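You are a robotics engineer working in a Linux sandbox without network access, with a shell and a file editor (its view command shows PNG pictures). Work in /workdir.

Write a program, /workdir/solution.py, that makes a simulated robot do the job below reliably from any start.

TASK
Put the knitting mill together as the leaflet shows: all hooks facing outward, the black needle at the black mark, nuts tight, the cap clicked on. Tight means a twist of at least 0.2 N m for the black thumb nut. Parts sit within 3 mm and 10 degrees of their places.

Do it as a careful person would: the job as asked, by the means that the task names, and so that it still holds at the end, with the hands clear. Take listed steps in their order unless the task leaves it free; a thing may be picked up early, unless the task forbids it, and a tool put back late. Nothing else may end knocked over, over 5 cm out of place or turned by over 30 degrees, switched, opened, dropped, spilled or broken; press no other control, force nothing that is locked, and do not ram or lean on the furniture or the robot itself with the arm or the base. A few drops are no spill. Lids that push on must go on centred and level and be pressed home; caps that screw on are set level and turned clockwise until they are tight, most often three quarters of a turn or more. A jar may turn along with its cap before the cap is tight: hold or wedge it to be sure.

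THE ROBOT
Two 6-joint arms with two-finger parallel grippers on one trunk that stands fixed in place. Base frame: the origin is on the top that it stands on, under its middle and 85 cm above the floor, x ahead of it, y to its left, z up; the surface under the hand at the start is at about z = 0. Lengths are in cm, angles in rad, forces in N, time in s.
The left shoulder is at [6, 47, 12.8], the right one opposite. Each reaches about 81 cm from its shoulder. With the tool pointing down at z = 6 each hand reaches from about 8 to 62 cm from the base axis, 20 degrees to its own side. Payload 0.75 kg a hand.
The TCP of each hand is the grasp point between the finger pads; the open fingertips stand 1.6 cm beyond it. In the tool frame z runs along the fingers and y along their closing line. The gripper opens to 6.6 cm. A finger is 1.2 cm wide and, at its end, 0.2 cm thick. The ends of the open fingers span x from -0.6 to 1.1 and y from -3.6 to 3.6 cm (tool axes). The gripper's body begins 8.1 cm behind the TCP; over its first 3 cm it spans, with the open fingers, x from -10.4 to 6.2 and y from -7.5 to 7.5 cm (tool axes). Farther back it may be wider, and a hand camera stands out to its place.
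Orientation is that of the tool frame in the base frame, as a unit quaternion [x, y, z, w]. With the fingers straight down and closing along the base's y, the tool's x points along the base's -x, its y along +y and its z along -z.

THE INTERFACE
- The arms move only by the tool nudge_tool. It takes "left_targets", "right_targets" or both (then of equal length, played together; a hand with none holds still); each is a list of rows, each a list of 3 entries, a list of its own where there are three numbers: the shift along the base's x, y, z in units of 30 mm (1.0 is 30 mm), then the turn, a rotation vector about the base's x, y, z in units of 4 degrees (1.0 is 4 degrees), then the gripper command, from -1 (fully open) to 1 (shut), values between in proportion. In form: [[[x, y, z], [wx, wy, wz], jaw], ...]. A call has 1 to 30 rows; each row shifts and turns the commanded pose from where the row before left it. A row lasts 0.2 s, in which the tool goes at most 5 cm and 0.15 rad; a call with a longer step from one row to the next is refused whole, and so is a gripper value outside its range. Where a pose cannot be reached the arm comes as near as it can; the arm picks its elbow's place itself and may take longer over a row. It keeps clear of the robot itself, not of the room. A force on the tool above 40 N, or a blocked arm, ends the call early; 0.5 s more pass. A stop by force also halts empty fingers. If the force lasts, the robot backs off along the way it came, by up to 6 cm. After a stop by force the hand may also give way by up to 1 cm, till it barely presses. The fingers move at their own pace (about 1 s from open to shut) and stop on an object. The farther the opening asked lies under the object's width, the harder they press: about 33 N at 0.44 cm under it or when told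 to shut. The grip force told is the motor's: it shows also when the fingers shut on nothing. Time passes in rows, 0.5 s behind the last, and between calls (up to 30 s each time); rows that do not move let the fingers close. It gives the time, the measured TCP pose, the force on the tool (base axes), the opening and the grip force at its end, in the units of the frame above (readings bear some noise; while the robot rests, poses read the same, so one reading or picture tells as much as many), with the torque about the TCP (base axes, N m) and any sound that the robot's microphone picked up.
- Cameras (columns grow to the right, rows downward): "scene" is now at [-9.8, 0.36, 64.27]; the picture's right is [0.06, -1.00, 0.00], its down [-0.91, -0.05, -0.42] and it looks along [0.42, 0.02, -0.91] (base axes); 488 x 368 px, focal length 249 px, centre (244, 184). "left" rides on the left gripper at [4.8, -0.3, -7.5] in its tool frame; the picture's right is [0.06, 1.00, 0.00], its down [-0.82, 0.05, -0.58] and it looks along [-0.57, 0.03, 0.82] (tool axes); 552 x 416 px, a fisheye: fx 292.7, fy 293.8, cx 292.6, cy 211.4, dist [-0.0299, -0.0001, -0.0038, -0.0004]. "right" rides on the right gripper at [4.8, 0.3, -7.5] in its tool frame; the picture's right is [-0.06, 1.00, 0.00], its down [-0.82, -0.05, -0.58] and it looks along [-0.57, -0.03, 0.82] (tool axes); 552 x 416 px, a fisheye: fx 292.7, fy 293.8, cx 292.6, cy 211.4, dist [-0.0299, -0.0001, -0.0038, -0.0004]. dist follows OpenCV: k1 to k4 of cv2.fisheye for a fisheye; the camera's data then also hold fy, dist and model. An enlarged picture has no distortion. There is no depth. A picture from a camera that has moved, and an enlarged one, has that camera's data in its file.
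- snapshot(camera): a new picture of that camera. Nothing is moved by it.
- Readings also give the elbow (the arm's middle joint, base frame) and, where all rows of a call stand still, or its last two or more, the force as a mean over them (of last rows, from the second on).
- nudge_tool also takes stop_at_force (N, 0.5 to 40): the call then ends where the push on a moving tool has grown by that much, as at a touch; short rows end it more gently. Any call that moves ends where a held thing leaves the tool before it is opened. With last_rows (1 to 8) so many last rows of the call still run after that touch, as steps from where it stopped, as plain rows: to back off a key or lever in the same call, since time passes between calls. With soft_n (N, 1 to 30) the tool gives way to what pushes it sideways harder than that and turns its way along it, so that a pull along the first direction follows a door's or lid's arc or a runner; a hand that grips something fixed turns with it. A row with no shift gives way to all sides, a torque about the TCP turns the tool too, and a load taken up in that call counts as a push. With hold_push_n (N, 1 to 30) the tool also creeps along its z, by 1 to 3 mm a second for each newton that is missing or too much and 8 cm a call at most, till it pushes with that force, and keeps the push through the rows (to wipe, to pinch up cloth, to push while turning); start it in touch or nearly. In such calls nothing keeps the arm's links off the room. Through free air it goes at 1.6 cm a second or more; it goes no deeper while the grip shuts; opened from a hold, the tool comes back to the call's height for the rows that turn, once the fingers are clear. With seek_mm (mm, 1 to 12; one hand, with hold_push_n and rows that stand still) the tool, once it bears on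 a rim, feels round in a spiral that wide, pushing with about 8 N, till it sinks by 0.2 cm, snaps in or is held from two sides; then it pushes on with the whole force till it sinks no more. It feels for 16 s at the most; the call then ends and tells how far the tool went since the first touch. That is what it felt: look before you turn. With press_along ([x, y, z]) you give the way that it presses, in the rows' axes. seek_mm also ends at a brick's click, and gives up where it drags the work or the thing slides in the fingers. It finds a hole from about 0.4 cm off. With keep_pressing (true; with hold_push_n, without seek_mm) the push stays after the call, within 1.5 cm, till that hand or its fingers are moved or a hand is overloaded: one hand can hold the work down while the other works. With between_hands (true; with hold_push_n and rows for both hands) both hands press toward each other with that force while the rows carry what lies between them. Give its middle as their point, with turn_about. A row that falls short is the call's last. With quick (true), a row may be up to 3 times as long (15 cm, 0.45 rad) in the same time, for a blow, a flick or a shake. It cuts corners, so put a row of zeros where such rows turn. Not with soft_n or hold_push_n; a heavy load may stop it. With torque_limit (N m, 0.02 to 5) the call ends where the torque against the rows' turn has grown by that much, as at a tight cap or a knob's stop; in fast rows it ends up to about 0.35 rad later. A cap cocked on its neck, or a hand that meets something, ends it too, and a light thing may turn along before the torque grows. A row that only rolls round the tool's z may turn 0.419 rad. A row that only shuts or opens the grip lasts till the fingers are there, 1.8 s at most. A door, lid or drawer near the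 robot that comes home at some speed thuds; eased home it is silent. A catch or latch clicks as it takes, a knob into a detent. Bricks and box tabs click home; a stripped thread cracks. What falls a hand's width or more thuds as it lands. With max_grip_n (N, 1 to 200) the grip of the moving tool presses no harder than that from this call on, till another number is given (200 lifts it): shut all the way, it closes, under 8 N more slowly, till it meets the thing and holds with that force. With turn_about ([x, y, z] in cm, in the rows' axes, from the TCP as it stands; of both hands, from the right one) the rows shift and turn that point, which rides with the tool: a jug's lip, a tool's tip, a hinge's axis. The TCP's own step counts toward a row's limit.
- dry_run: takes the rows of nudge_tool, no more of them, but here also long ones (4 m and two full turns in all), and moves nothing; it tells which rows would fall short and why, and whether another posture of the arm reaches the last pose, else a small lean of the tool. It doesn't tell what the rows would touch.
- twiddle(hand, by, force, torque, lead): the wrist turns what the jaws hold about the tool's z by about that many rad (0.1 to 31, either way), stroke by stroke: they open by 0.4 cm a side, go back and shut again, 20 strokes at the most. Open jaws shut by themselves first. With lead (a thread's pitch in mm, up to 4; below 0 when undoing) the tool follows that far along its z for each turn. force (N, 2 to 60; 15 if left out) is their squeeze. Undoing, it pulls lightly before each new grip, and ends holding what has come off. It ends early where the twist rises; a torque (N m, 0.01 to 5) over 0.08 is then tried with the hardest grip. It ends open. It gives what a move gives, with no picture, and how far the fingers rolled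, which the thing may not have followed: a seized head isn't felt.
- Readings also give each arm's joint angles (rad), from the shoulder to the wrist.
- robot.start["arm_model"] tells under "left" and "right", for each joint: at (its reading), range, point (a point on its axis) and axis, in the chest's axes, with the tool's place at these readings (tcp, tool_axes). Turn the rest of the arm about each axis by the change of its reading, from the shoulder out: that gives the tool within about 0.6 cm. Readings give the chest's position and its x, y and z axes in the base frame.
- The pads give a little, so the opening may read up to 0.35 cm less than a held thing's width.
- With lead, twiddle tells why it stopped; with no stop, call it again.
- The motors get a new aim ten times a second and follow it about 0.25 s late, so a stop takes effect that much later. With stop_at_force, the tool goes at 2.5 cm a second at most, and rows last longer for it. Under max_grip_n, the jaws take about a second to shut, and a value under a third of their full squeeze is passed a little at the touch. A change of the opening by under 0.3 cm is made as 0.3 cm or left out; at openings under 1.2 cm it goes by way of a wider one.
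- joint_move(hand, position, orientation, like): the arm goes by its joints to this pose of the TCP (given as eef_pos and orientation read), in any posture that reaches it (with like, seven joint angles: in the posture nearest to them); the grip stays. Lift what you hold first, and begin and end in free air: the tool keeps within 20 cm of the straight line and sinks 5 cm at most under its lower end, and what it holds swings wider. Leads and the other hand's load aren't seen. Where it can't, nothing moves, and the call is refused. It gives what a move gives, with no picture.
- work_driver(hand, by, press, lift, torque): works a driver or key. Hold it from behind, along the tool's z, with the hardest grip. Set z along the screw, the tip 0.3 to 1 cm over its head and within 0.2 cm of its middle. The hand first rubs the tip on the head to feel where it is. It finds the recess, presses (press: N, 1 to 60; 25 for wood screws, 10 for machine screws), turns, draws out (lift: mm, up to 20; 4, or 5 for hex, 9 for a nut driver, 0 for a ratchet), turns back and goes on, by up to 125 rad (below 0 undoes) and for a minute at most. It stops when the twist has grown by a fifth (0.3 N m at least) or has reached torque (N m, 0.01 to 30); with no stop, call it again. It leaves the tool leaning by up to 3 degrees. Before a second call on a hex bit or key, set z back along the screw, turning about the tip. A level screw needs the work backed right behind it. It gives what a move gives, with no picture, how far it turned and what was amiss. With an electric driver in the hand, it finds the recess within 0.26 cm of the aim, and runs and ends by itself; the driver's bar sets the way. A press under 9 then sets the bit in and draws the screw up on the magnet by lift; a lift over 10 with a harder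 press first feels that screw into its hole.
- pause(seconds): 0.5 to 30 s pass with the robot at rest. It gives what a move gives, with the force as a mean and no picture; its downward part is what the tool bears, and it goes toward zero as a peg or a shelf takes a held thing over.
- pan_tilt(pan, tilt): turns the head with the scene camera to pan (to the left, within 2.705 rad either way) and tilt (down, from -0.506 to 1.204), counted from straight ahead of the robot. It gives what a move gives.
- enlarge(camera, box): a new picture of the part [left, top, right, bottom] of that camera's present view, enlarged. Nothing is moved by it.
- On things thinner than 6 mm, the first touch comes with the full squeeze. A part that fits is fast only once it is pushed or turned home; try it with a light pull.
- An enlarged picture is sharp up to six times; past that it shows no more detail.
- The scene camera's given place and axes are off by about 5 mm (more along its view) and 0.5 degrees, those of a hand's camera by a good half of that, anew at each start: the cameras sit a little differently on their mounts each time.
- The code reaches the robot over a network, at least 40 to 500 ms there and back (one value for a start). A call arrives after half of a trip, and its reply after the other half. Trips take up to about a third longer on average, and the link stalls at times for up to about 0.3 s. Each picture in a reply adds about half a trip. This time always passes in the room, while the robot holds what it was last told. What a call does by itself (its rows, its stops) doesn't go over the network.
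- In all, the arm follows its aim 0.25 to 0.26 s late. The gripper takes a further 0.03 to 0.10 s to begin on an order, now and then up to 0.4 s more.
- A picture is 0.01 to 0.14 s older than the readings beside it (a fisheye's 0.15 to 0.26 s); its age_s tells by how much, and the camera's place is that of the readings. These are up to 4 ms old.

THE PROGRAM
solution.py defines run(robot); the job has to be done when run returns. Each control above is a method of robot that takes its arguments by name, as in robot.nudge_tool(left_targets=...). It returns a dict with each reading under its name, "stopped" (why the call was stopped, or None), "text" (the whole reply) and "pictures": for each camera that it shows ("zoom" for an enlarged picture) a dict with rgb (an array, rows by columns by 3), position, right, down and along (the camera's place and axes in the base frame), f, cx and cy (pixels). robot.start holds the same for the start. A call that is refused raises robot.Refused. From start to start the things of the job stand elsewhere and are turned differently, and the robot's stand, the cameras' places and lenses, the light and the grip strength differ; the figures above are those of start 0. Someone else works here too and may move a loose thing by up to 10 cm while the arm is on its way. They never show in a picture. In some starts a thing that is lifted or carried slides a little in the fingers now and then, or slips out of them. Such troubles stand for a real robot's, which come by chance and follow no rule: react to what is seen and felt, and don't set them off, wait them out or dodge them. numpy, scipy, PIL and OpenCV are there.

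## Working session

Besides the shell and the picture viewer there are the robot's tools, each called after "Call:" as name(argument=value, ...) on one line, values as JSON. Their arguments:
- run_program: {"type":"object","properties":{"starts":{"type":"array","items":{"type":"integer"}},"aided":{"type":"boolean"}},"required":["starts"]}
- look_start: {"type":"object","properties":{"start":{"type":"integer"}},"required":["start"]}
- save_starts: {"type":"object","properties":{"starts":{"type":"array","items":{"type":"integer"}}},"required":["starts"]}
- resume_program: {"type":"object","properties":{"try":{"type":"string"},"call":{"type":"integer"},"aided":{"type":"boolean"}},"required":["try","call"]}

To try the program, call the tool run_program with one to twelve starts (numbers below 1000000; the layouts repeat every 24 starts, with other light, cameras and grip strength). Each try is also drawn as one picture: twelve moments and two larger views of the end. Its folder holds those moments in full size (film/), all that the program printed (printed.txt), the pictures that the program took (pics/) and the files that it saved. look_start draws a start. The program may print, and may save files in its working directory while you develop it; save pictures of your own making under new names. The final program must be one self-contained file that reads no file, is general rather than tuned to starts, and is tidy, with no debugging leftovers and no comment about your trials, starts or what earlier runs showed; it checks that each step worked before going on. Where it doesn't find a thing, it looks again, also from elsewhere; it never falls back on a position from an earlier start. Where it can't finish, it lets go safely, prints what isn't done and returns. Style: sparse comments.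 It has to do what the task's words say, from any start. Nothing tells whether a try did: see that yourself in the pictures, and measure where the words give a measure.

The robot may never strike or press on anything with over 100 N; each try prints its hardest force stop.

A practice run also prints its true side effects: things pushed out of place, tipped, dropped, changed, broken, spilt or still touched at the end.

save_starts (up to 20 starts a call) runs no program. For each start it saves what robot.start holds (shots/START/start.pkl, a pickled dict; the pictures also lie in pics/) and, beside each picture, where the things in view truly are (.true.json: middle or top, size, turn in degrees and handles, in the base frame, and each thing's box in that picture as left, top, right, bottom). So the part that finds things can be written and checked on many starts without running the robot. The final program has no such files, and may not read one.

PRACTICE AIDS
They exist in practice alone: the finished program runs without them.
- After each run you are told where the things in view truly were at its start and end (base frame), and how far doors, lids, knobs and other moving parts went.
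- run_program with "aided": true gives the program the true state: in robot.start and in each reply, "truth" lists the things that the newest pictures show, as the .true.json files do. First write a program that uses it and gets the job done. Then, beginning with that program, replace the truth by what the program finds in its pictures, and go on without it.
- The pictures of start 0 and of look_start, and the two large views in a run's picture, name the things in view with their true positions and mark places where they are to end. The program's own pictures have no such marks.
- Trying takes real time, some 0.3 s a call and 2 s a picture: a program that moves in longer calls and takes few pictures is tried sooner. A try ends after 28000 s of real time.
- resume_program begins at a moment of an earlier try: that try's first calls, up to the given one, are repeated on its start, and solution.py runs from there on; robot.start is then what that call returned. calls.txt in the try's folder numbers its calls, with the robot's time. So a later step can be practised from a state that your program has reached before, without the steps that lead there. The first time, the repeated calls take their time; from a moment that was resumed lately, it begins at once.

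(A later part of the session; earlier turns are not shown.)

```bash
cd /workdir; cat src/a_geom.py src/c_kit.py
```

```text
"""Assembles the knitting mill. Lengths are in cm, poses are 4 x 4 matrices."""
import contextlib
import functools
import itertools
import re

import cv2
import numpy as np
from scipy import ndimage
from scipy.optimize import least_squares
from scipy.spatial import ConvexHull
from scipy.spatial.transform import Rotation

X, Y, Z = np.eye(3)
DEG = np.pi / 180
DOWN = np.diag([-1.0, 1.0, -1.0])


class Trouble(Exception):
    pass


def unit(v):
    return v / (np.linalg.norm(v, axis=-1, keepdims=True) + 1e-12)


def norm(v):
    return float(np.linalg.norm(v))


def wrap(a, period=2 * np.pi):
    return (a + period / 2) % period - period / 2


def rot(w):
    a = norm(w)
    if a < 1e-12:
        return np.eye(3)
    x, y, z = np.asarray(w) / a
    k = np.array([[0, -z, y], [z, 0, -x], [-y, x, 0]])
    return np.eye(3) + np.sin(a) * k + (1 - np.cos(a)) * k @ k


def rotvec(R):
    return Rotation.from_matrix(R).as_rotvec()


def pose(p=(0, 0, 0), R=None):
    T = np.eye(4)
    T[:3, 3] = p
    if R is not None:
        T[:3, :3] = R
    return T


def inv(T):
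    return pose(-T[:3, :3].T @ T[:3, 3], T[:3, :3].T)


def put(T, P):
    return np.asarray(P, float) @ T[:3, :3].T + T[:3, 3]


def spin(a):
    return pose(R=rot(Z * a))


def heading(v):
    return float(np.arctan2(v[1], v[0]))


def radial(a):
    return np.stack([np.cos(a), np.sin(a), 0 * a], -1)


def gap(A, B):
    """Shift and turn, in the outer axes, that lead from pose A to pose B."""
    return np.r_[B[:3, 3] - A[:3, 3], rotvec(B[:3, :3] @ A[:3, :3].T)]


def moved(T, d):
    d = np.r_[d, np.zeros(6 - len(d))]
    return pose(T[:3, 3] + d[:3], rot(d[3:]) @ T[:3, :3])


def raised(T, dz):
    return moved(T, Z * dz)


def at_height(T, z):
    return raised(T, z - T[2, 3])


def level(T):
    return pose([*T[:2, 3], 0], rot(Z * heading(T[:3, 0])))


def tilt(T):
    return float(np.arccos(np.clip(T[2, 2], -1, 1)))


def hand_pose(p, yaw=0.0, lean=0.0):
    """A hand over p, its camera behind it as seen along yaw, its fingers leaning ahead (degrees)."""
    return pose(p, rot(Z * yaw * DEG) @ rot(-Y * lean * DEG) @ DOWN)


# ---------------------------------------------------------------- the kit's shapes

def prism(outline, low, high):
    return np.array([[x, y, z] for z in (low, high) for x, y in outline])


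def box(x, y, z):
    return np.array([[a, b, c] for a in x for b in y for c in z], float)


def disc(radius, low, high, sides=32, at=(0, 0)):
    return prism(radius * radial(np.arange(sides) * 2 * np.pi / sides)[:, :2] + at, low, high)


def rounded(x, y, radius):
    a = np.linspace(0, np.pi / 2, 6)
    return [(cx + sx * radius * (np.cos(t) - 1), cy + sy * radius * (np.sin(t) - 1))
            for cx, sx in zip(x, (-1, 1)) for cy, sy in zip(y, (-1, 1)) for t in a]


def hole(corners, colour="hole", traced=True, step=0.15):
    return Solid(corners, colour, step=step, traced=traced)


@functools.lru_cache(64)
def fingers(width):
    wedge = np.r_[box((-0.12, 0.88), (-0.02, 0.15), [1.5]), box((-1.9, 1.9), (0.49, 2.33), [-3.5])]
    root = np.r_[box((-1.9, 2.0), (0.49, 3.6), [-3.5]), box((-2.9, 3.7), (0.8, 4.0), [-6.3])]
    return [Solid((corners + Y * width / 2) * [1, side, 1], "black", step=step, traced=corners is wedge)
            for corners, step in ((wedge, 0.12), (root, 9)) for side in (-1, 1)]


OPEN = 6.6
PALM = [Solid(corners, "black", step=9, traced=False) for corners in (  # rail, bracket and camera
    box((-3.7, 4.1), (-7.9, 7.9), (-13, -7.7)), box((-11.2, 4.1), (-3.3, 3.3), (-17, -8.1)),
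    box((2.5, 7.0), (-2.0, 2.0), (-10.5, -7.0)))]


def station(radius, degrees, z):
    return pose(radius * radial(degrees * DEG) + z * Z, rot(Z * degrees * DEG))


BOARD, DECK, TOP = 0.9, 2.25, 7.1
SLOTS = [station(4.8, 30 * k, TOP) for k in range(12)]
MARKED = 6
MARK = box((-5.6, -5.4), (-0.15, 0.15), [TOP])
STUDS = [station(9.8, -60, 6.1), station(9.8, 120, 6.1)]
SHAFT = station(9.28, 230, 7.6)
SOCKET = station(8.8, 35, 4.5)
FRAME = pose([1.75, 9.93, 2.9])
MILL = [
    Solid(disc(5.78, DECK, TOP, 48), "white", step=0.2, holes=[
        hole(disc(3.7, DECK, TOP, 48), "white"),
        *(hole(put(T, box((-0.45, 0.45), (-0.35, 0.35), (-3, 0))), traced=k != MARKED, step=0.1)
          for k, T in enumerate(SLOTS))]),
    Solid(prism(rounded((-8.71, 8.71), (-12.13, 12.13), 1.96), 1.0, DECK), "pink", step=0.2),
    Solid(put(SOCKET, disc(1.18, -2.3, 0)), "pink", [hole(put(SOCKET, box((-0.55, 0.55), (-0.55, 0.55), (-2, 0))))]),
    *(Solid(put(T, disc(0.28, -3.8, -0.1, 8)), "steel", traced=False) for T in (*STUDS, SHAFT)),
    *(Solid(box(x, (-0.35, 0.35), (TOP - 0.5, TOP + 0.02)), "black", traced=False)
      for x in ((-5.85, -5.3), (-4.3, -3.68))),
]
DRUM_TOP = np.concatenate([disc(radius, TOP, TOP, 48)[:48] for radius in (3.7, 4.2, 4.7, 5.2)])
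STUD_END = [Solid(np.r_[disc(0.3, -0.9, -0.08, 24), disc(0.22, -0.08, 0, 24)], "steel", step=0.04)]
SHAFT_END = [Solid(np.r_[disc(0.4, -1, -0.15, 24), disc(0.25, -0.15, 0, 24)], "steel", step=0.04)]
FRAME_BARS = [Solid(box((-1.35, 1.35), (-1.95, 1.95), (-0.65, 0)), "pink", step=0.1,
                    holes=[hole(box((-1.1, 1.1), (-1.7, 1.7), (-0.65, 0)), step=0.1)])]
SOCKET_TOP = [Solid(disc(1.18, -1, 0), "pink", [hole(box((-0.55, 0.55), (-0.55, 0.55), (-2, 0)), step=0.04)])]


def needle(colour):
    profiles = ([(-0.4, 0.3), (0.4, 0.3), (0.4, 5), (0, 5.6), (-0.4, 5.6)],
                [(-0.4, 5.6), (0, 5.6), (0, 6.62), (-0.4, 6.62)],
                [(-0.4, 6.62), (0.9, 6.62), (0.6, 7.1), (-0.1, 7.1)],
                [(0.55, 6.62), (0.9, 6.62), (0.9, 5.93), (0.7, 5.93)])
    pieces = [prism(p, -0.3, 0.3)[:, [0, 2, 1]] for p in profiles]
    pieces[0] = np.r_[pieces[0], box((-0.25, 0.25), (-0.15, 0.15), [0])]
    return [Solid(corners, colour, step=0.06) for corners in pieces]


def ring(colour, outer, height):
    return Solid(disc(outer, 0, height, 48), colour, [hole(disc(5.9, 0, height, 48), colour)])


LUG = [(6.5, -1.27), (10.27, -1.27), (11.1, -0.54), (11.1, 0.54), (10.27, 1.27), (6.5, 1.27)]
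GEAR_RING = [ring("yellow", 6.88, 1.4)]
CLAMP_RING = [ring("teal", 6.9, 1)] + [
    Solid(prism(LUG, 0, 1) * [s, 1, 1], "teal", [hole(disc(0.39, 0, 1, 16, (9.8 * s, 0)), step=0.06)]) for s in (-1, 1)]
NUT = [Solid(disc(1.34, 0.45, 1.5, 12), "black", [hole(disc(0.34, 0.5, 1.5, 16), step=0.05)], step=0.06),
       Solid(disc(0.6, 0, 0.45, 8), "black", traced=False)]
BLUE_NEEDLE, BLACK_NEEDLE = needle("blue"), needle("black")
RACK_HOLES = np.arange(-9, 9.1, 3.6)
RACK = [Solid(box((-1.3, 1.3), (-10.4, 10.4), (0, 2)), "wood", step=0.1,
              holes=[hole(box((-0.45, 0.45), (y - 0.35, y + 0.35), (0.1, 2)), step=0.1) for y in RACK_HOLES])]
BLOCK = [Solid(box((-1.3, 1.3), (-1.3, 1.3), (0, 2)), "wood", step=0.1)]
WHEEL = [Solid(np.r_[disc(2.7, 3.47, 4.37), disc(2.62, 4.37, 4.45)], "white",
               [hole(disc(0.46, 3.47, 4.45, 16), step=0.06)], step=0.1),
         Solid(disc(2.15, 0, 1.3), "white", step=0.1), Solid(disc(0.9, 1.3, 3.47, 12), "white", traced=False),
         Solid(np.r_[disc(0.55, 4.45, 6.37, 16, (2.1, 0)), disc(0.38, 6.37, 6.57, 16, (2.1, 0))], "pink", step=0.08)]
CAP = [Solid(np.r_[disc(0.85, 0, 1.2, 24), disc(0.5, 1.2, 1.5, 24)], "red", step=0.05)]
COUNTER = [Solid(np.r_[box((-1.6, 1.6), (-1, 1), (0.2, 2.2)), box((-1.4, 1.4), (-0.8, 0.8), [0])], "orange", step=0.08),
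           Solid(box((-1.2, 1.2), (-0.6, 0.6), (2.195, 2.215)), "white", step=0.08)]
GUIDE = [Solid(corners, "green", step=0.07) for corners in (
    np.r_[box((-0.5, 0.5), (-0.5, 0.5), (0.3, 8.5)), box((-0.35, 0.35), (-0.35, 0.35), [0])],
    box((0.5, 2.07), (-0.45, 0.45), (7.7, 8.5)), disc(0.63, 7.7, 8.5, 24, (2.07, 0)))]


class Grasp:
    """The hand's pose in a part's frame: the pads meet at centre, and the fingertips go deep beyond it.

    A grasp with play meets the faces askew, so that the part may stay that much wider in it.
    """

    def __init__(self, centre, width, yaw, deep, pitch=0, spare=1.4, pad=0.38, cost=0.0, play=0.0, roll=0):
        self.centre, self.width, self.play = np.array(centre, float), width, play
        self.opening = min(OPEN, width + play + spare)
        self.T = pose(centre, rot(X * roll * DEG)) @ hand_pose(0 * Z, yaw, pitch) @ pose([-pad, 0, deep - 1.5])
        self.cost = cost + 0.5 * (1.4 - spare)


class Part:
    """A kind of loose part: its looks, how it may be held and how it may lie.

    It looks the same after a turn by period degrees, and fits its hole again after a turn by key degrees.
    """

    def __init__(self, name, shape, colours, period, grasps, lying=(), key=360):
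        self.name, self.shape, self.colours, self.period, self.grasps = name, shape, colours.split(), period, grasps
        self.corners = np.concatenate([s.corners for s in shape])
        self.middle = (self.corners.min(0) + self.corners.max(0)) / 2
        self.radius = np.linalg.norm(self.corners - self.middle, axis=1).max()
        self.turns, self.keys = ([spin(a * DEG) for a in range(0, 360, step)] for step in (period or 20, key))
        rolls = [pose(R=rot(w * 90 * DEG)) for w in (0 * Z, *lying)]
        self.rests = [raised(T, BOARD - put(T, self.corners)[:, 2].min()) for T in rolls]

    def yaws(self, T):
        """The degrees of turn about the upright within which the part at that pose looks different."""
        return self.period if abs(T[2, 2]) > 0.9 else 360


def side_grasps(heights, width, thickness):
    """Grasps across a lying bar, leaning so that it can be stood up afterwards."""
    return [Grasp((0, 0, z), width, yaw, (thickness / 2 - short - 0.5 * np.sin(lean * DEG)) / np.cos(lean * DEG),
                  side * (90 - lean), spare, cost=0.1 * i + 0.02 * abs(lean - 40) + 6 * (short - 0.08))
            for i, z in enumerate(heights) for yaw in (90, -90) for side in (1, -1)
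            for lean in (0, 20, 30, 40, 50) for spare, short in ((1.4, 0.08), (0.8, 0.08), (0.8, 0.3), (0.45, 0.2))]


def box_grasps(centre, across, roll):
    """Grasps on the counter from the side of one of its long faces; the skewed ones are for cramped places."""
    return ([Grasp(centre, width, yaw, 0.45, pitch, cost=0.02 * abs(pitch) + 0.1 * width, roll=roll)
             for yaw, width in ((0, across), (90, 3.2)) for pitch in range(-45, 46, 15)]
            + [Grasp(centre, width, yaw + side * skew, 0.45, -30, cost=2 + 0.05 * skew, play=0.03 * skew, roll=roll)
               for yaw, width, skew in ((0, across, 15), (0, across, 30), (90, 3.2, 15)) for side in (1, -1)])


NEEDLE_GRASPS = [Grasp((0.08, 0, 5.9), 0.6, 180, 0.6), Grasp((-0.1, 0, 5.9), 0.6, 0, 0.6, cost=1.5),
                 *side_grasps((4.4,), 0.8, 0.7)]
YELLOW = Part("yellow gear ring", GEAR_RING, "yellow", 0, [Grasp((6.45, 0, 1.05), 1.05, yaw, 0.3) for yaw in (90, -90)])
TEAL = Part("teal clamp ring", CLAMP_RING, "teal", 180,
            [Grasp((8, 0, 0.55), 2.54, 180, 0.35), Grasp((8.2, 0, 0.55), 2.54, 0, 0.35, cost=1.5)])
THUMB_NUT = Part("black thumb nut", NUT, "black", 30,
                 [Grasp((0, 0, 1.0), 2.65, 15, 0.55, spare=spare, pad=0) for spare in (1.4, 0.8)])
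BLACK = Part("black needle", BLACK_NEEDLE, "black", 360, NEEDLE_GRASPS, (X, -X), 180)
BLUE = Part("blue needle", BLUE_NEEDLE, "blue", 360, NEEDLE_GRASPS, (X, -X), 180)
CRANK = Part("white crank wheel", WHEEL, "white pink", 360,
             [Grasp((0, 0, 3.92), 5.4, yaw, 0.4, pad=0.3, cost=0.3 * (1 - np.cos(yaw * DEG)) * (abs(yaw) > 120))
              for yaw in range(-180, 180, 15)]
             + [Grasp((0, 0, 3.92), 5.4, yaw, 0.6, side * (81 - lean), pad=0.3, cost=2.5)
                for yaw in range(0, 360, 30) for side in (1, -1) for lean in (0, 25, 35, 45)],
             0.9 * radial(np.arange(0, 360, 30) * DEG))
RED = Part("red cap", CAP, "red", 0,
           [Grasp((0, 0, 0.7), 1.7, 90, 0.4, pitch, spare, 0.3, cost=1.5 * (pitch != 0))
            for pitch in (0, -20, 20, -40, 40, -50, 50, -90, 90) for spare in (1.4, 0.8)], (X, -X))
PRESS = Grasp((0, 0, 1.5), 0, 0, 0).T  # the shut fingertips on the cap
ORANGE = Part("orange row counter", COUNTER, "orange", 180,
              [*box_grasps((0, 0, 1.55), 2.0, 0), *box_grasps((0, -0.35, 1.1), 2.2, 90),
               *box_grasps((0, 0.35, 1.1), 2.2, -90), *box_grasps((0, 0, 0.65), 2.0, 180),
               *(Grasp((0, 0, 1.3), width, yaw, 0.1, side * pitch, cost=1.5)
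                 for yaw, width in ((0, 2.0), (90, 3.2)) for side in (1, -1)
                 for pitch in (35, 40, 50, 55, 75, 90, 105, 125, 130, 140, 145))], (X, -X, Y, -Y, 2 * X))
GREEN = Part("green yarn guide", GUIDE, "green", 360,
             [Grasp((0, 0, 7.4), 1.0, yaw, 0.6, pitch, cost=0.02 * abs(pitch) + 0.5 * (yaw == 180))
              for yaw, pitch in ((0, 0), (0, 15), (0, -12), (180, 15), (180, 30))]
             + [Grasp((2.0, 0, 8.1), 0.8, yaw, 0.45 - 0.005 * abs(pitch), pitch, spare, cost=0.5 + 0.02 * abs(pitch),
                      roll=roll)
                for yaw in (0, 180) for roll in (90, -90) for pitch in range(-30, 31, 15) for spare in (1.4, 0.8)]
             + side_grasps((4.8, 5.6, 4.0, 1.4), 1.0, 1.0), (X, -X), 90)


class Seat:
    """Where a part is put, in the mill's frame: on the mill, in a rack or, with no holder, on the board.

    The part first touches at entry above that and is let go at release. The hand's
    camera sees the landmark, a (shape, pose) pair, with the part held at lookout above the entry.
    """

    def __init__(self, part, T, entry, release=0.0, landmark=None, lookout=1.3, cost=0.0, holder=MILL):
        self.part, self.T, self.entry, self.release, self.cost = part, T, entry, release, cost
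        self.landmark, self.lookout, self.holder = landmark, lookout, holder


SEATS = [
    Seat(YELLOW, pose([0, 0, DECK]), TOP - DECK, TOP - DECK - 0.55),
    Seat(TEAL, station(0, 120, 3.9), TOP - 3.9),
    *(Seat(THUMB_NUT, at_height(T, 4.9), 1.15, 0.55, (STUD_END, T), 4.2) for T in STUDS),
    Seat(BLACK, at_height(SLOTS[MARKED], 4.6), 2.5, lookout=5.0),
    *(Seat(BLUE, at_height(T, 4.6), 2.5, lookout=3.3) for T in SLOTS[MARKED + 1:] + SLOTS[:MARKED]),
    Seat(CRANK, pose(at_height(SHAFT, DECK)[:3, 3], rot(-Z * 90 * DEG)), 7.6 - DECK),
    Seat(RED, at_height(SHAFT, 6.7), 0.9, 0.3, (SHAFT_END, SHAFT), 3.2),
    Seat(ORANGE, at_height(FRAME, DECK) @ spin(90 * DEG), 2.9 - DECK, 0.0, (FRAME_BARS, FRAME), 3.5),
    Seat(GREEN, at_height(SOCKET, 2.5) @ spin(np.pi), 2.0, 0.0, (SOCKET_TOP, SOCKET), 3.5),
]
```

```bash
cd /workdir; cat src/h_work.py
```

```text
# ---------------------------------------------------------------- the work

TWISTS = 0.29, 0.27, 0.25, 0.21  # N m beyond the wrist's own friction that count as tight, grip by grip
THREAD = 12 * np.pi  # rad from the thread's start down to the lug
SLACK = 0.25  # cm by which a part may read short of its seat
NUDGES = [(0, 0), (0, 0), *(0.13 * radial(a * DEG)[:2] for a in (0, 180, 90, 270))]


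class Fitter(Bench):

    def __init__(self, robot):
        super().__init__(robot)
        self.plan, self.gripped, self.held = None, None, None

    def clear_base(self, seat):
        """A plan that takes the guide out of the way, if it lies on the base before its turn."""
        for piece in self.pieces:
            if piece.part is GREEN and seat.part is not GREEN and piece.holder is None:
                if MILL[1].inset(put(inv(self.mill) @ piece.T, GREEN.corners)).max() > 0.5:
                    found = planner(self, piece, free_spots(self, piece, SEATS[-1]))(piece.T)
                    return next(filter(self.adopt, found), None)
        return None

    def adopt(self, plan):
        """Takes up a plan, unless the robot's own body is in its way."""
        arm, tool = plan.arm, plan.start @ plan.grasp.T
        arm.jaw = plan.grasp.opening
        if tool[0, 3] < 16 and arm.meets_robot(*self.route(arm, arm.true(), tool)):
            say("  meets robot")  #D
            return False
        self.tried.append(plan)
        return True

    def choose(self, seat):
        """The plan for a seat: straight there if possible, else by way of a stand or a free spot."""
        def loose():
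            free = sorted((p for p in self.pieces if p.part is seat.part and p.seat is None), key=lambda p: p.middle[1])
            return [p for p in self.pieces if p.seat is seat] or free

        if not loose() and not self.search(seat.part):
            raise Trouble(f"no {seat.part.name} is to be seen")
        found = []
        for places, limit in ((lambda p: straight(p, seat), 2.5), (lambda p: stands(self, p), 6),
                              (lambda p: free_spots(self, p, seat), np.inf)):
            for piece in loose():
                found += planner(self, piece, places(piece))(piece.T)
                found.sort(key=lambda plan: plan.cost)
                while found and found[0].cost < limit:
                    plan = found.pop(0)
                    if self.adopt(plan):
                        return plan
        raise Trouble(f"no grip is found for the {seat.part.name}")

    def close_look(self, arm, part, T, also=()):
        return arm.look(np.concatenate([put(T, part.corners), *also]), 3.5)

    def standing(self, view, piece, starts, prior):
        """Fits a piece in its hole, turned if it clearly is; on the mill a needle's hook is too faint to tell."""
        part, others = piece.part, self.things(piece)
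        fit = best_fit([view], part, starts, prior, others)
        keys = part.keys[1:] if part is GREEN or piece.holder is RACK else []
        rivals = [best_fit([view], part, [fit.T @ key], prior, others) for key in keys]
        say("   margin", [round(float(fit.score - r.score), 2) for r in rivals])  #D
        return max([fit] + rivals, key=lambda rival: rival.score + 0.05 * (rival is fit))

    def inspect(self, arm, piece, T):
        """Where the hand's camera shows a piece that should lie at T."""
        part, others = piece.part, self.things(piece)
        view = self.close_look(arm, part, T)
        if piece.holder is RACK:
            fit = self.standing(view, piece, [T], spread([0.12, 0.12, 0.05], [0.7, 0.7, 2], pivot=6 * Z))
        elif piece.holder is MILL:
            fit = self.standing(view, piece, [T], spread([0.08, 0.08, 0.05], [2.5, 2.5, 2], pivot=Z))
        else:
            fit = self.fit_loose(view, part, [T], others, 0.5)
            if fit.score < 0.88 and part.radius > 3:
                middle = pose(put(T, part.middle))
                leaning = [moved(middle, np.r_[0, 0, 0, radial(a * DEG) * 20 * DEG]) @ inv(middle) @ T
                           for a in range(0, 360, 60)]
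                rival = self.fit_loose(view, part, leaning, others, 0.5)
                say("  leaning %.2f against %.2f" % (rival.score, fit.score))  #D
                fit = rival if rival.score > fit.score + 0.05 else fit
            fit = self.set_down(view, part, fit.T, others, 8 if part.radius > 3 else 25)
            for starts in candidates(view, part, others)[:1] if fit.score < 0.8 or part is ORANGE else ():
                rival = self.set_down(view, part, self.fit_loose(view, part, starts, others).T, others, 25)
                say("  rival %.2f against %.2f" % (rival.score, fit.score))  #D
                rival.T = min((rival.T @ turn for turn in part.turns), key=lambda S: norm(gap(T, S)))
                fit = rival if rival.score > max(fit.score + 0.05, 0.62) else fit
        say("  inspect %.2f %.2f %.2f" % (fit.score, fit.share, fit.cover), wrel(T, fit.T))  #D
        if fit.score < 0.4 and not (piece.holder and fit.cover > 0.25 and fit.share > 0.3):
            self.pieces.remove(piece)
            raise Trouble(f"the {part.name} is not where it was")
        return fit.T

    def take(self, plan):
        """Grips and lifts the piece; tells whether it lay as planned."""
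        arm, piece, grasp = plan.arm, plan.piece, plan.grasp
        self.travel(arm, raised(plan.start @ grasp.T, HOVER))
        piece.T = self.inspect(arm, piece, plan.start)
        off, tool = gap(plan.start, piece.T), piece.T @ grasp.T
        if (norm(off[:2]) > 0.8 or norm(off[3:5]) > 8 * DEG or abs(off[5]) > 20 * DEG
                or not arm.reaches(tool, raised(tool, HOVER))):
            return False
        plan.start = piece.T
        arm.sink(raised(tool, 0.6), 0.9, 0.12, tries=3)
        arm.go(tool, speed=0.5, free=False, still=2)
        say("  at grasp", wrel(tool, arm.true()))  #D
        if arm.true()[2, 3] > tool[2, 3] + 0.35:
            raise Trouble(f"the fingers did not get round the {piece.part.name}")
        width = arm.grip(0, 200)
        say("  width", width, wrel(tool, arm.true()))  #D
        if not grasp.width - 0.4 < width < grasp.width + grasp.play + 0.3:
            raise Trouble(f"the {piece.part.name} was missed")
        centre = pose(grasp.centre)
        nominal = inv(grasp.T) @ centre
        off = gap(nominal, inv(arm.true()) @ piece.T @ centre)
        self.gripped = moved(nominal, off * [1, 0, 1, 0, 1, 0]) @ inv(centre)  # the pads square up the rest
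        piece.holder, piece.seat, self.plan, self.held = arm, None, plan, self.gripped
        arm.go(raised(tool, 2.6), speed=0.6, free=False)
        self.still_held()
        return True

    def still_held(self):
        if self.plan.arm.width < self.plan.grasp.width - 0.45:
            raise Trouble(f"the {self.plan.piece.part.name} slipped from the fingers")

    def see_held(self, plan, view):
        """Measures the piece's pose in the hand: as it was gripped, unless it has clearly slid."""
        piece, tool = plan.piece, plan.arm.true()
        T, others = tool @ self.gripped, self.things(piece)
        lever, swivel = T[:3, :3] @ plan.grasp.centre, 5 if piece.part in (YELLOW, THUMB_NUT) else 1.2
        pivot = pose(T[:3, 3] + lever, tool[:3, :3])
        slides = [pivot @ pose([x, 0, z], rot(Y * a * DEG)) @ inv(pivot) @ T
                  for x, z, a in ((0, 0, 0), (0, 0.4, 0), (0.3, 0, 0), (-0.3, 0, 0), (0, 0, 7), (0, 0, -7))]
        fit = best_fit([view], piece.part, [T], spread([0.1, 0.06, 0.1], [0.5, 2, swivel], tool, lever), others)
        slid = best_fit([view], piece.part, slides, spread([0.3, 0.06, 0.4], [0.5, 7, swivel], tool, lever), others, T)
        say("  in hand %.2f %.2f" % (fit.score, fit.share), rel(T, fit.T), "slid %.2f" % slid.score, rel(T, slid.T), "width", plan.arm.width)  #D
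        if slid.score > fit.score + 0.08:
            fit, self.gripped = slid, inv(tool) @ slid.T
        piece.T, self.held = fit.T, inv(tool) @ fit.T

    def aim(self, plan):
        """Looks at the mill and at what the hand holds; gives the pose that the piece is to get."""
        arm, piece, seat = plan.arm, plan.piece, plan.seat
        self.still_held()
        views = [arm.look()]
        keep(views[0], "wide", arm, mill=self.mill, T0=arm.true() @ self.held)  #D
        if piece.part not in (YELLOW, TEAL):
            mouth = put(self.mill @ seat.T, disc(1.6, seat.entry, seat.entry, 8))
            views.append(self.close_look(arm, piece.part, arm.true() @ self.held, [mouth]))
        piece.T = arm.true() @ self.held
        mill = self.see_mill(arm, *views)
        self.see_held(plan, views[-1])
        if seat.holder is not MILL:
            return self.mill @ seat.T @ plan.turn
        if mill is None or norm(gap(self.mill @ seat.T, mill @ seat.T)[:3]) > 0.7:
            raise Trouble("the mill is not where it was")
        if seat.landmark is not None:
            shape, T = seat.landmark
            shift, clarity = align(views[-1], shape, mill @ T, [(piece.part.shape, piece.T)])
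            say("   landmark %.2f" % clarity, shift * 10)  #D
            keep(views[-1], "landmark", arm, T0=piece.T, mill=mill, seat=piece.part.name, L=mill @ T)  #D
            mill = moved(mill, shift * (clarity > 1.15))
        return mill @ seat.T @ plan.turn

    def lower(self, arm, end, start, stop):
        """Takes the held piece down by stages between two heights over the end; gives the height that it got to."""
        above = np.inf
        firm = self.plan.piece.part is not YELLOW  # a fingertip would wedge between that ring and the drum
        for height in [*np.arange(start, stop + 0.3, -1.1), *(stop - 0.3 * np.arange(4))]:
            ran = arm.go(raised(end, height) @ inv(self.held), speed=0.5, free=False, still=2)
            before, above = above, (arm.true() @ self.held)[2, 3] - end[2, 3]
            say("   lower %.2f" % height, wrel(end, arm.true() @ self.held), arm.reply[arm.side + "_wrist_force"], sounds(arm))  #D
            stuck = not ran or (above - height > 0.45 and before - above < 0.15)
            if stuck or (above < stop + SLACK and (height < stop or not firm)):
                break
        self.still_held()
        return above

    def wiggle(self, arm, end, above, stop):
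        """Works a piece on that has caught part way; drawn up, it would jam and lift the mill."""
        back = heading(gap(arm.true() @ self.held, end))
        for turn, way in itertools.product((0, 0.6, -0.6), (0, 90, -90, 180)):
            aside = moved(end, np.r_[0.1 * radial(back + way * DEG), 0, 0, turn * DEG])
            say("  wiggle", turn, way)  #D
            arm.go(raised(aside, above + 0.15) @ inv(self.held), speed=0.5, free=False, still=2)
            above = self.lower(arm, aside, above - 0.35, stop)
            if above < stop + SLACK:
                return True
        return False

    def insert(self, plan):
        """Brings the held piece into its seat; gives its pose there and whether it was felt to get down."""
        arm, seat, part = plan.arm, plan.seat, plan.piece.part
        end = self.mill @ seat.T @ plan.turn
        over = raised(end, seat.entry + seat.lookout) @ inv(self.held)
        self.travel(arm, over, put(self.held, part.corners), plan.piece)
        for nudge in NUDGES:
            end = moved(self.aim(plan), nudge)
            if part is THUMB_NUT and (tilt(plan.piece.T) > 5 * DEG or norm(self.held[:2, 3]) > 0.3):
                raise Trouble("the nut sits askew in the fingers")
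            points = put(self.held, [-7 * X, 7 * X] if part is TEAL else [0 * X])
            arm.sink(raised(end, seat.entry + 0.3) @ inv(self.held), 0.5, 0.06, points)
            above = self.lower(arm, end, seat.entry - 0.25, seat.release)
            if above < seat.release + SLACK or seat.holder is None:
                return end, True
            if above < seat.entry - 0.4:
                return end, self.wiggle(arm, end, above, seat.release)
            keep(arm.look(put(end, disc(1, seat.entry, seat.entry, 8)), 3), "stuck", arm, T0=arm.true() @ self.held, mill=end @ inv(seat.T @ plan.turn))  #D
            arm.go(raised(end, seat.entry + seat.lookout + 0.4) @ inv(self.held), speed=0.8, free=False, still=3)
        raise Trouble(f"the {part.name} does not go in")

    def let_go(self, arm):
        tool = arm.true()
        arm.ease()
        arm.grip(min(OPEN, arm.width + 0.85))
        back = tool @ pose(-HOVER * Z)
        if arm.reaches(back):
            arm.go(back, speed=1.0, free=False, still=2)

    def clicked(self):
        return self.sounds[-1:] == ["snap"]

    def click_on(self, arm, piece):
        """Presses on the cap with the shut fingers, harder by steps, until it is heard to snap on."""
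        points = self.obstacles(piece)
        turn = min(RED.turns, key=lambda turn: stance_cost(self, arm, piece.T @ turn @ PRESS, 0, HOVER, points))
        for _ in range(3):
            if self.clicked():
                return
            arm.jaw = 2.5
            self.travel(arm, raised(piece.T @ turn @ PRESS, 2.0), but=piece)
            self.see_mill(arm, arm.look())
            seen = self.check(arm, piece)
            tool = moved(piece.T @ turn @ PRESS, gap(piece.T, seen)[:2])
            arm.grip(0)
            arm.sink(raised(tool, 0.5), 0.5, 0.08)
            for force in range(0, 80, 4):
                if not arm.go(tool, speed=0.3, free=False, still=3, push=force):
                    break
                say("   press", force, wrel(tool, arm.true()), arm.reply[arm.side + "_wrist_force"])  #D
                if self.clicked() or arm.reply[arm.side + "_wrist_force"][2] > 33 or gap(tool, arm.true())[2] < -0.4:
                    break
            arm.ease()
            arm.go(raised(tool, 2.0), speed=1.0, free=False, still=2)

    def carry(self, plan):
        """Takes the held piece to the plan's seat; a nut is started on its thread and stays in the fingers."""
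        arm, piece, seat = plan.arm, plan.piece, plan.seat
        if piece.part is RED:
            self.sounds.clear()
        piece.T, down = self.insert(plan)
        self.plan = None
        piece.holder, piece.seat = seat.holder, seat if seat in SEATS else None
        if piece.part is THUMB_NUT:
            arm.roll(1.5, 0.2)
            arm.ease()
            piece.turned = 1.5
        else:
            self.let_go(arm)
        return down

    def check(self, arm, piece, slack=0.7):
        """Makes sure that a piece is down on its seat and faces the right way; gives its pose as seen."""
        view = self.close_look(arm, piece.part, piece.T)
        starts = [raised(piece.T, z) for z in np.arange(0, piece.seat.entry + 0.3, 0.8)]
        fit = self.standing(view, piece, starts, spread([0.08, 0.08, 0.3], [1.5, 1.5, 3]))
        say("  check %.2f %.2f %.2f" % (fit.score, fit.share, fit.cover), wrel(piece.T, fit.T))  #D
        off = gap(piece.T, fit.T)
        proud = off[2] > slack and piece.part is not YELLOW  # the clamp ring takes that one down
        if fit.cover < 0.3 or proud or abs(off[5]) > 45 * DEG:
            piece.T, piece.sits = fit.T, False
            raise Trouble(f"the {piece.part.name} is not on its seat")
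        return fit.T

    def centre_on(self, arm, piece, pad, clearance):
        """Brings the open fingers round a nut on its stud, pad cm along them and clearance above the lug."""
        T = raised(self.mill @ piece.seat.T, 0.6 * max(0, 1 - piece.turned / THREAD))
        tool = arm.true()
        under = moved(T, gap(T, tool)[:2])
        places = [T, under, *(moved(under, 0.35 * radial(a * DEG)) for a in range(0, 360, 60))]
        starts = [place @ spin(a * DEG) for a in (-10, 0, 10) for place in places]
        fit = best_fit([self.close_look(arm, THUMB_NUT, T)], THUMB_NUT, starts, spread([0.3, 0.3, 0.1], [0.5, 0.5, 15]),
                       self.things(piece))
        say("  centre %.2f %.2f %.2f" % (fit.score, fit.share, fit.cover), wrel(T, fit.T), wrel(tool, fit.T)[:2])  #D
        if fit.share < 0.2:
            raise Trouble("the nut is not on its stud")
        place = [*fit.T[:2, 3], piece.seat.T[2, 3] + 1.5 + clearance]
        goal = hand_pose(place, heading(-tool[:3, 0]) / DEG) @ pose(-pad * X)
        if norm(gap(tool, goal)[:2]) > 0.08 or abs(gap(tool, goal)[2]) > 0.15:
            arm.go(raised(goal, 0.6), speed=1.0)
            arm.sink(goal, 0.3, 0.07, tries=3)
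            arm.ease()
        return goal

    def run_down(self, arm, piece):
        """Turns a nut stroke by stroke until the twist rises or the fingers slide round it."""
        tool = None
        for stroke in range(12):
            arm.grip(4.1)
            look = stroke % 3 == 0 or norm(gap(tool, arm.true())[:3]) > 0.25
            arm.roll(-2.8 - arm.q[5] * arm.spin, still=3 * look)
            if look:
                tool = self.centre_on(arm, piece, 0.0, 0.6)
            width = arm.grip(0, 20)
            if width < 2.3:
                raise Trouble("the nut was missed")
            before, fast = arm.q[5], np.clip(THREAD - 2 - piece.turned, 0, 5.6)
            ran = all(arm.roll(angle, step, torque_limit=limit)
                      for angle, step, limit in ((fast, 0.4, 0.2), (min(5.6 - fast, 3.2), 0.1, 0.12)) if angle > 0.05)
            piece.turned += abs(arm.q[5] - before)
            self.st(arm, "roll %.1f" % piece.turned, tool)  #D
            slid = arm.width < width - 0.04 or norm(gap(tool, arm.true())[:2]) > 0.3
            if not ran or (slid and piece.turned > THREAD - 1):
                return
            arm.drag.append(arm.reply[arm.side + "_torque"][2])
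        raise Trouble("the nut does not come to rest on the lug")

    def cinch(self, arm, piece):
        """Turns a nut on in small steps with the hardest grip; gives the greatest twist that it took."""
        arm.grip(4.1)
        arm.roll(-1.5 - arm.q[5] * arm.spin, still=3)
        self.centre_on(arm, piece, 0.35, 0.35)
        tool = arm.true()  #D
        width, torques, twist = arm.grip(0, 200), [], 0.0
        while len(torques) < 30 and twist < TWISTS[0] and arm.width > max(width - 0.06, 2.3):
            arm.roll(0.03, still=3)
            self.st(arm, "fine", tool)  #D
            torques.append(arm.reply[arm.side + "_torque"][2])
            if len(torques) >= 3:
                twist = max(twist, np.mean(torques[-3:]) - np.mean(arm.drag))
            if len(torques) > 9 and twist < 0.07:
                break
        piece.turned += 0.03 * len(torques)
        arm.roll(-0.03)
        say("  twist %.2f drag %.2f" % (twist, np.mean(arm.drag)))  #D
        return twist

    def tighten(self, arm, piece):
        if arm in self.parked:
            arm.jaw = 4.1
            self.travel(arm, hand_pose(put(self.mill @ piece.seat.T, 4 * Z), -70 * arm.sign), but=piece)
        twist = 0.0
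        for enough in TWISTS:
            if twist < 0.07:
                self.run_down(arm, piece)
            twist = max(twist, self.cinch(arm, piece))
            if twist >= enough:
                arm.grip(3.0)
                self.let_go(arm)
                return
        raise Trouble("the nut does not get tight")

    def st(self, arm, tag, tool):  #D
        say("    ", tag, "q6 %.3f lag %.3f" % (arm.q[5], arm.aim[5] - arm.q[5]), wrel(tool, arm.true())[:3], arm.reply[arm.side + "_wrist_force"], arm.reply[arm.side + "_torque"][2], arm.width, sounds(arm))  #D

    def work_on(self, seat):
        """One go at a seat."""
        piece = next((p for p in self.pieces if p.seat is seat and p.sits), None)
        arm = min(self.arms, key=lambda arm: norm(put(self.mill, seat.T[:3, 3]) - arm.points[0]))
        if piece is None:
            plan = self.clear_base(seat) or self.choose(seat)
            arm, piece = plan.arm, plan.piece
            say("==", SEATS.index(seat), seat.part.name, arm.side, "cost %.2f" % plan.cost, "t", self.robot.t, "call", self.robot.n, "staged" * (plan.seat is not seat), "yaw/lean", [(round(heading(-T[:3, 0]) / DEG), round(180 - tilt(T) / DEG)) for T in (plan.start @ plan.grasp.T, self.mill @ plan.seat.T @ plan.turn @ plan.grasp.T)])  #D
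            if not self.take(plan):
                return
            down = self.carry(plan)
            if plan.seat is not seat:
                return
            piece.sits = True
            if seat.part is not THUMB_NUT:
                self.check(arm, piece, 0.7 if down else SLACK)
        if seat.part is RED:
            self.click_on(arm, piece)
        if seat.part is THUMB_NUT:
            self.tighten(arm, piece)
            self.track_mill()
        piece.home, self.tried = True, []

    def put_back(self):
        """Sets down what a hand still holds where it was taken, and opens the hands."""
        plan = self.plan
        if plan is not None and plan.arm.width > plan.grasp.width - 0.45:
            arm, tool = plan.arm, plan.start @ inv(self.held)
            self.travel(arm, raised(tool, HOVER), put(self.held, plan.piece.part.corners), plan.piece)
            arm.sink(raised(tool, 2.3), 0.5, 0.06, put(self.held, [0 * X]))
            self.lower(arm, plan.start, 1.7, 0)
        self.plan = None
        for arm in self.arms:
            if arm not in self.parked:
                self.let_go(arm)

    def open_seats(self):
        done = [piece.seat for piece in self.pieces if piece.home]
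        return [seat for seat in SEATS if seat not in done]

    def take_stock(self):
        self.put_back()
        self.track_mill()
        self.review()
        self.survey()

    def prepare(self):
        self.find_mill()
        self.survey()
        for arm in self.arms:
            self.calibrate(arm)

    def assemble(self):
        goes, sure = dict.fromkeys(SEATS, 0), True
        while self.open_seats():
            seat = self.open_seats()[0]
            checkpoint(self, SEATS.index(seat))  #D
            goes[seat] += 1 if sure else 0.5
            if goes[seat] > 13:
                raise Trouble(f"the {seat.part.name} could not be fitted")
            try:
                if sure:
                    self.work_on(seat)
                if not sure or not self.open_seats():
                    self.take_stock()
                sure = True
            except (Trouble, self.robot.Refused):
                say("!!", __import__("sys").exc_info()[1], "t", self.robot.t, "call", self.robot.n, [sounds(a) for a in self.arms])  #D
                self.tried += self.tried[-1:] * 2 * sure
                sure = False


def run(robot):
    fitter = Fitter(robot)
    try:
        fitter.prepare()
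        fitter.assemble()
    except (Trouble, robot.Refused) as trouble:
        print(f"Stopped: {trouble}.")
        with contextlib.suppress(Trouble, robot.Refused):
            fitter.put_back()
            fitter.park(*fitter.arms)
    left = [seat.part.name for seat in fitter.open_seats()]
    if left:
        print("Not fitted:", ", ".join(left))
    elif not fitter.clicked():
        print("All parts are on, but the cap was not heard to click.")
    else:
        print("The mill is put together.")
```

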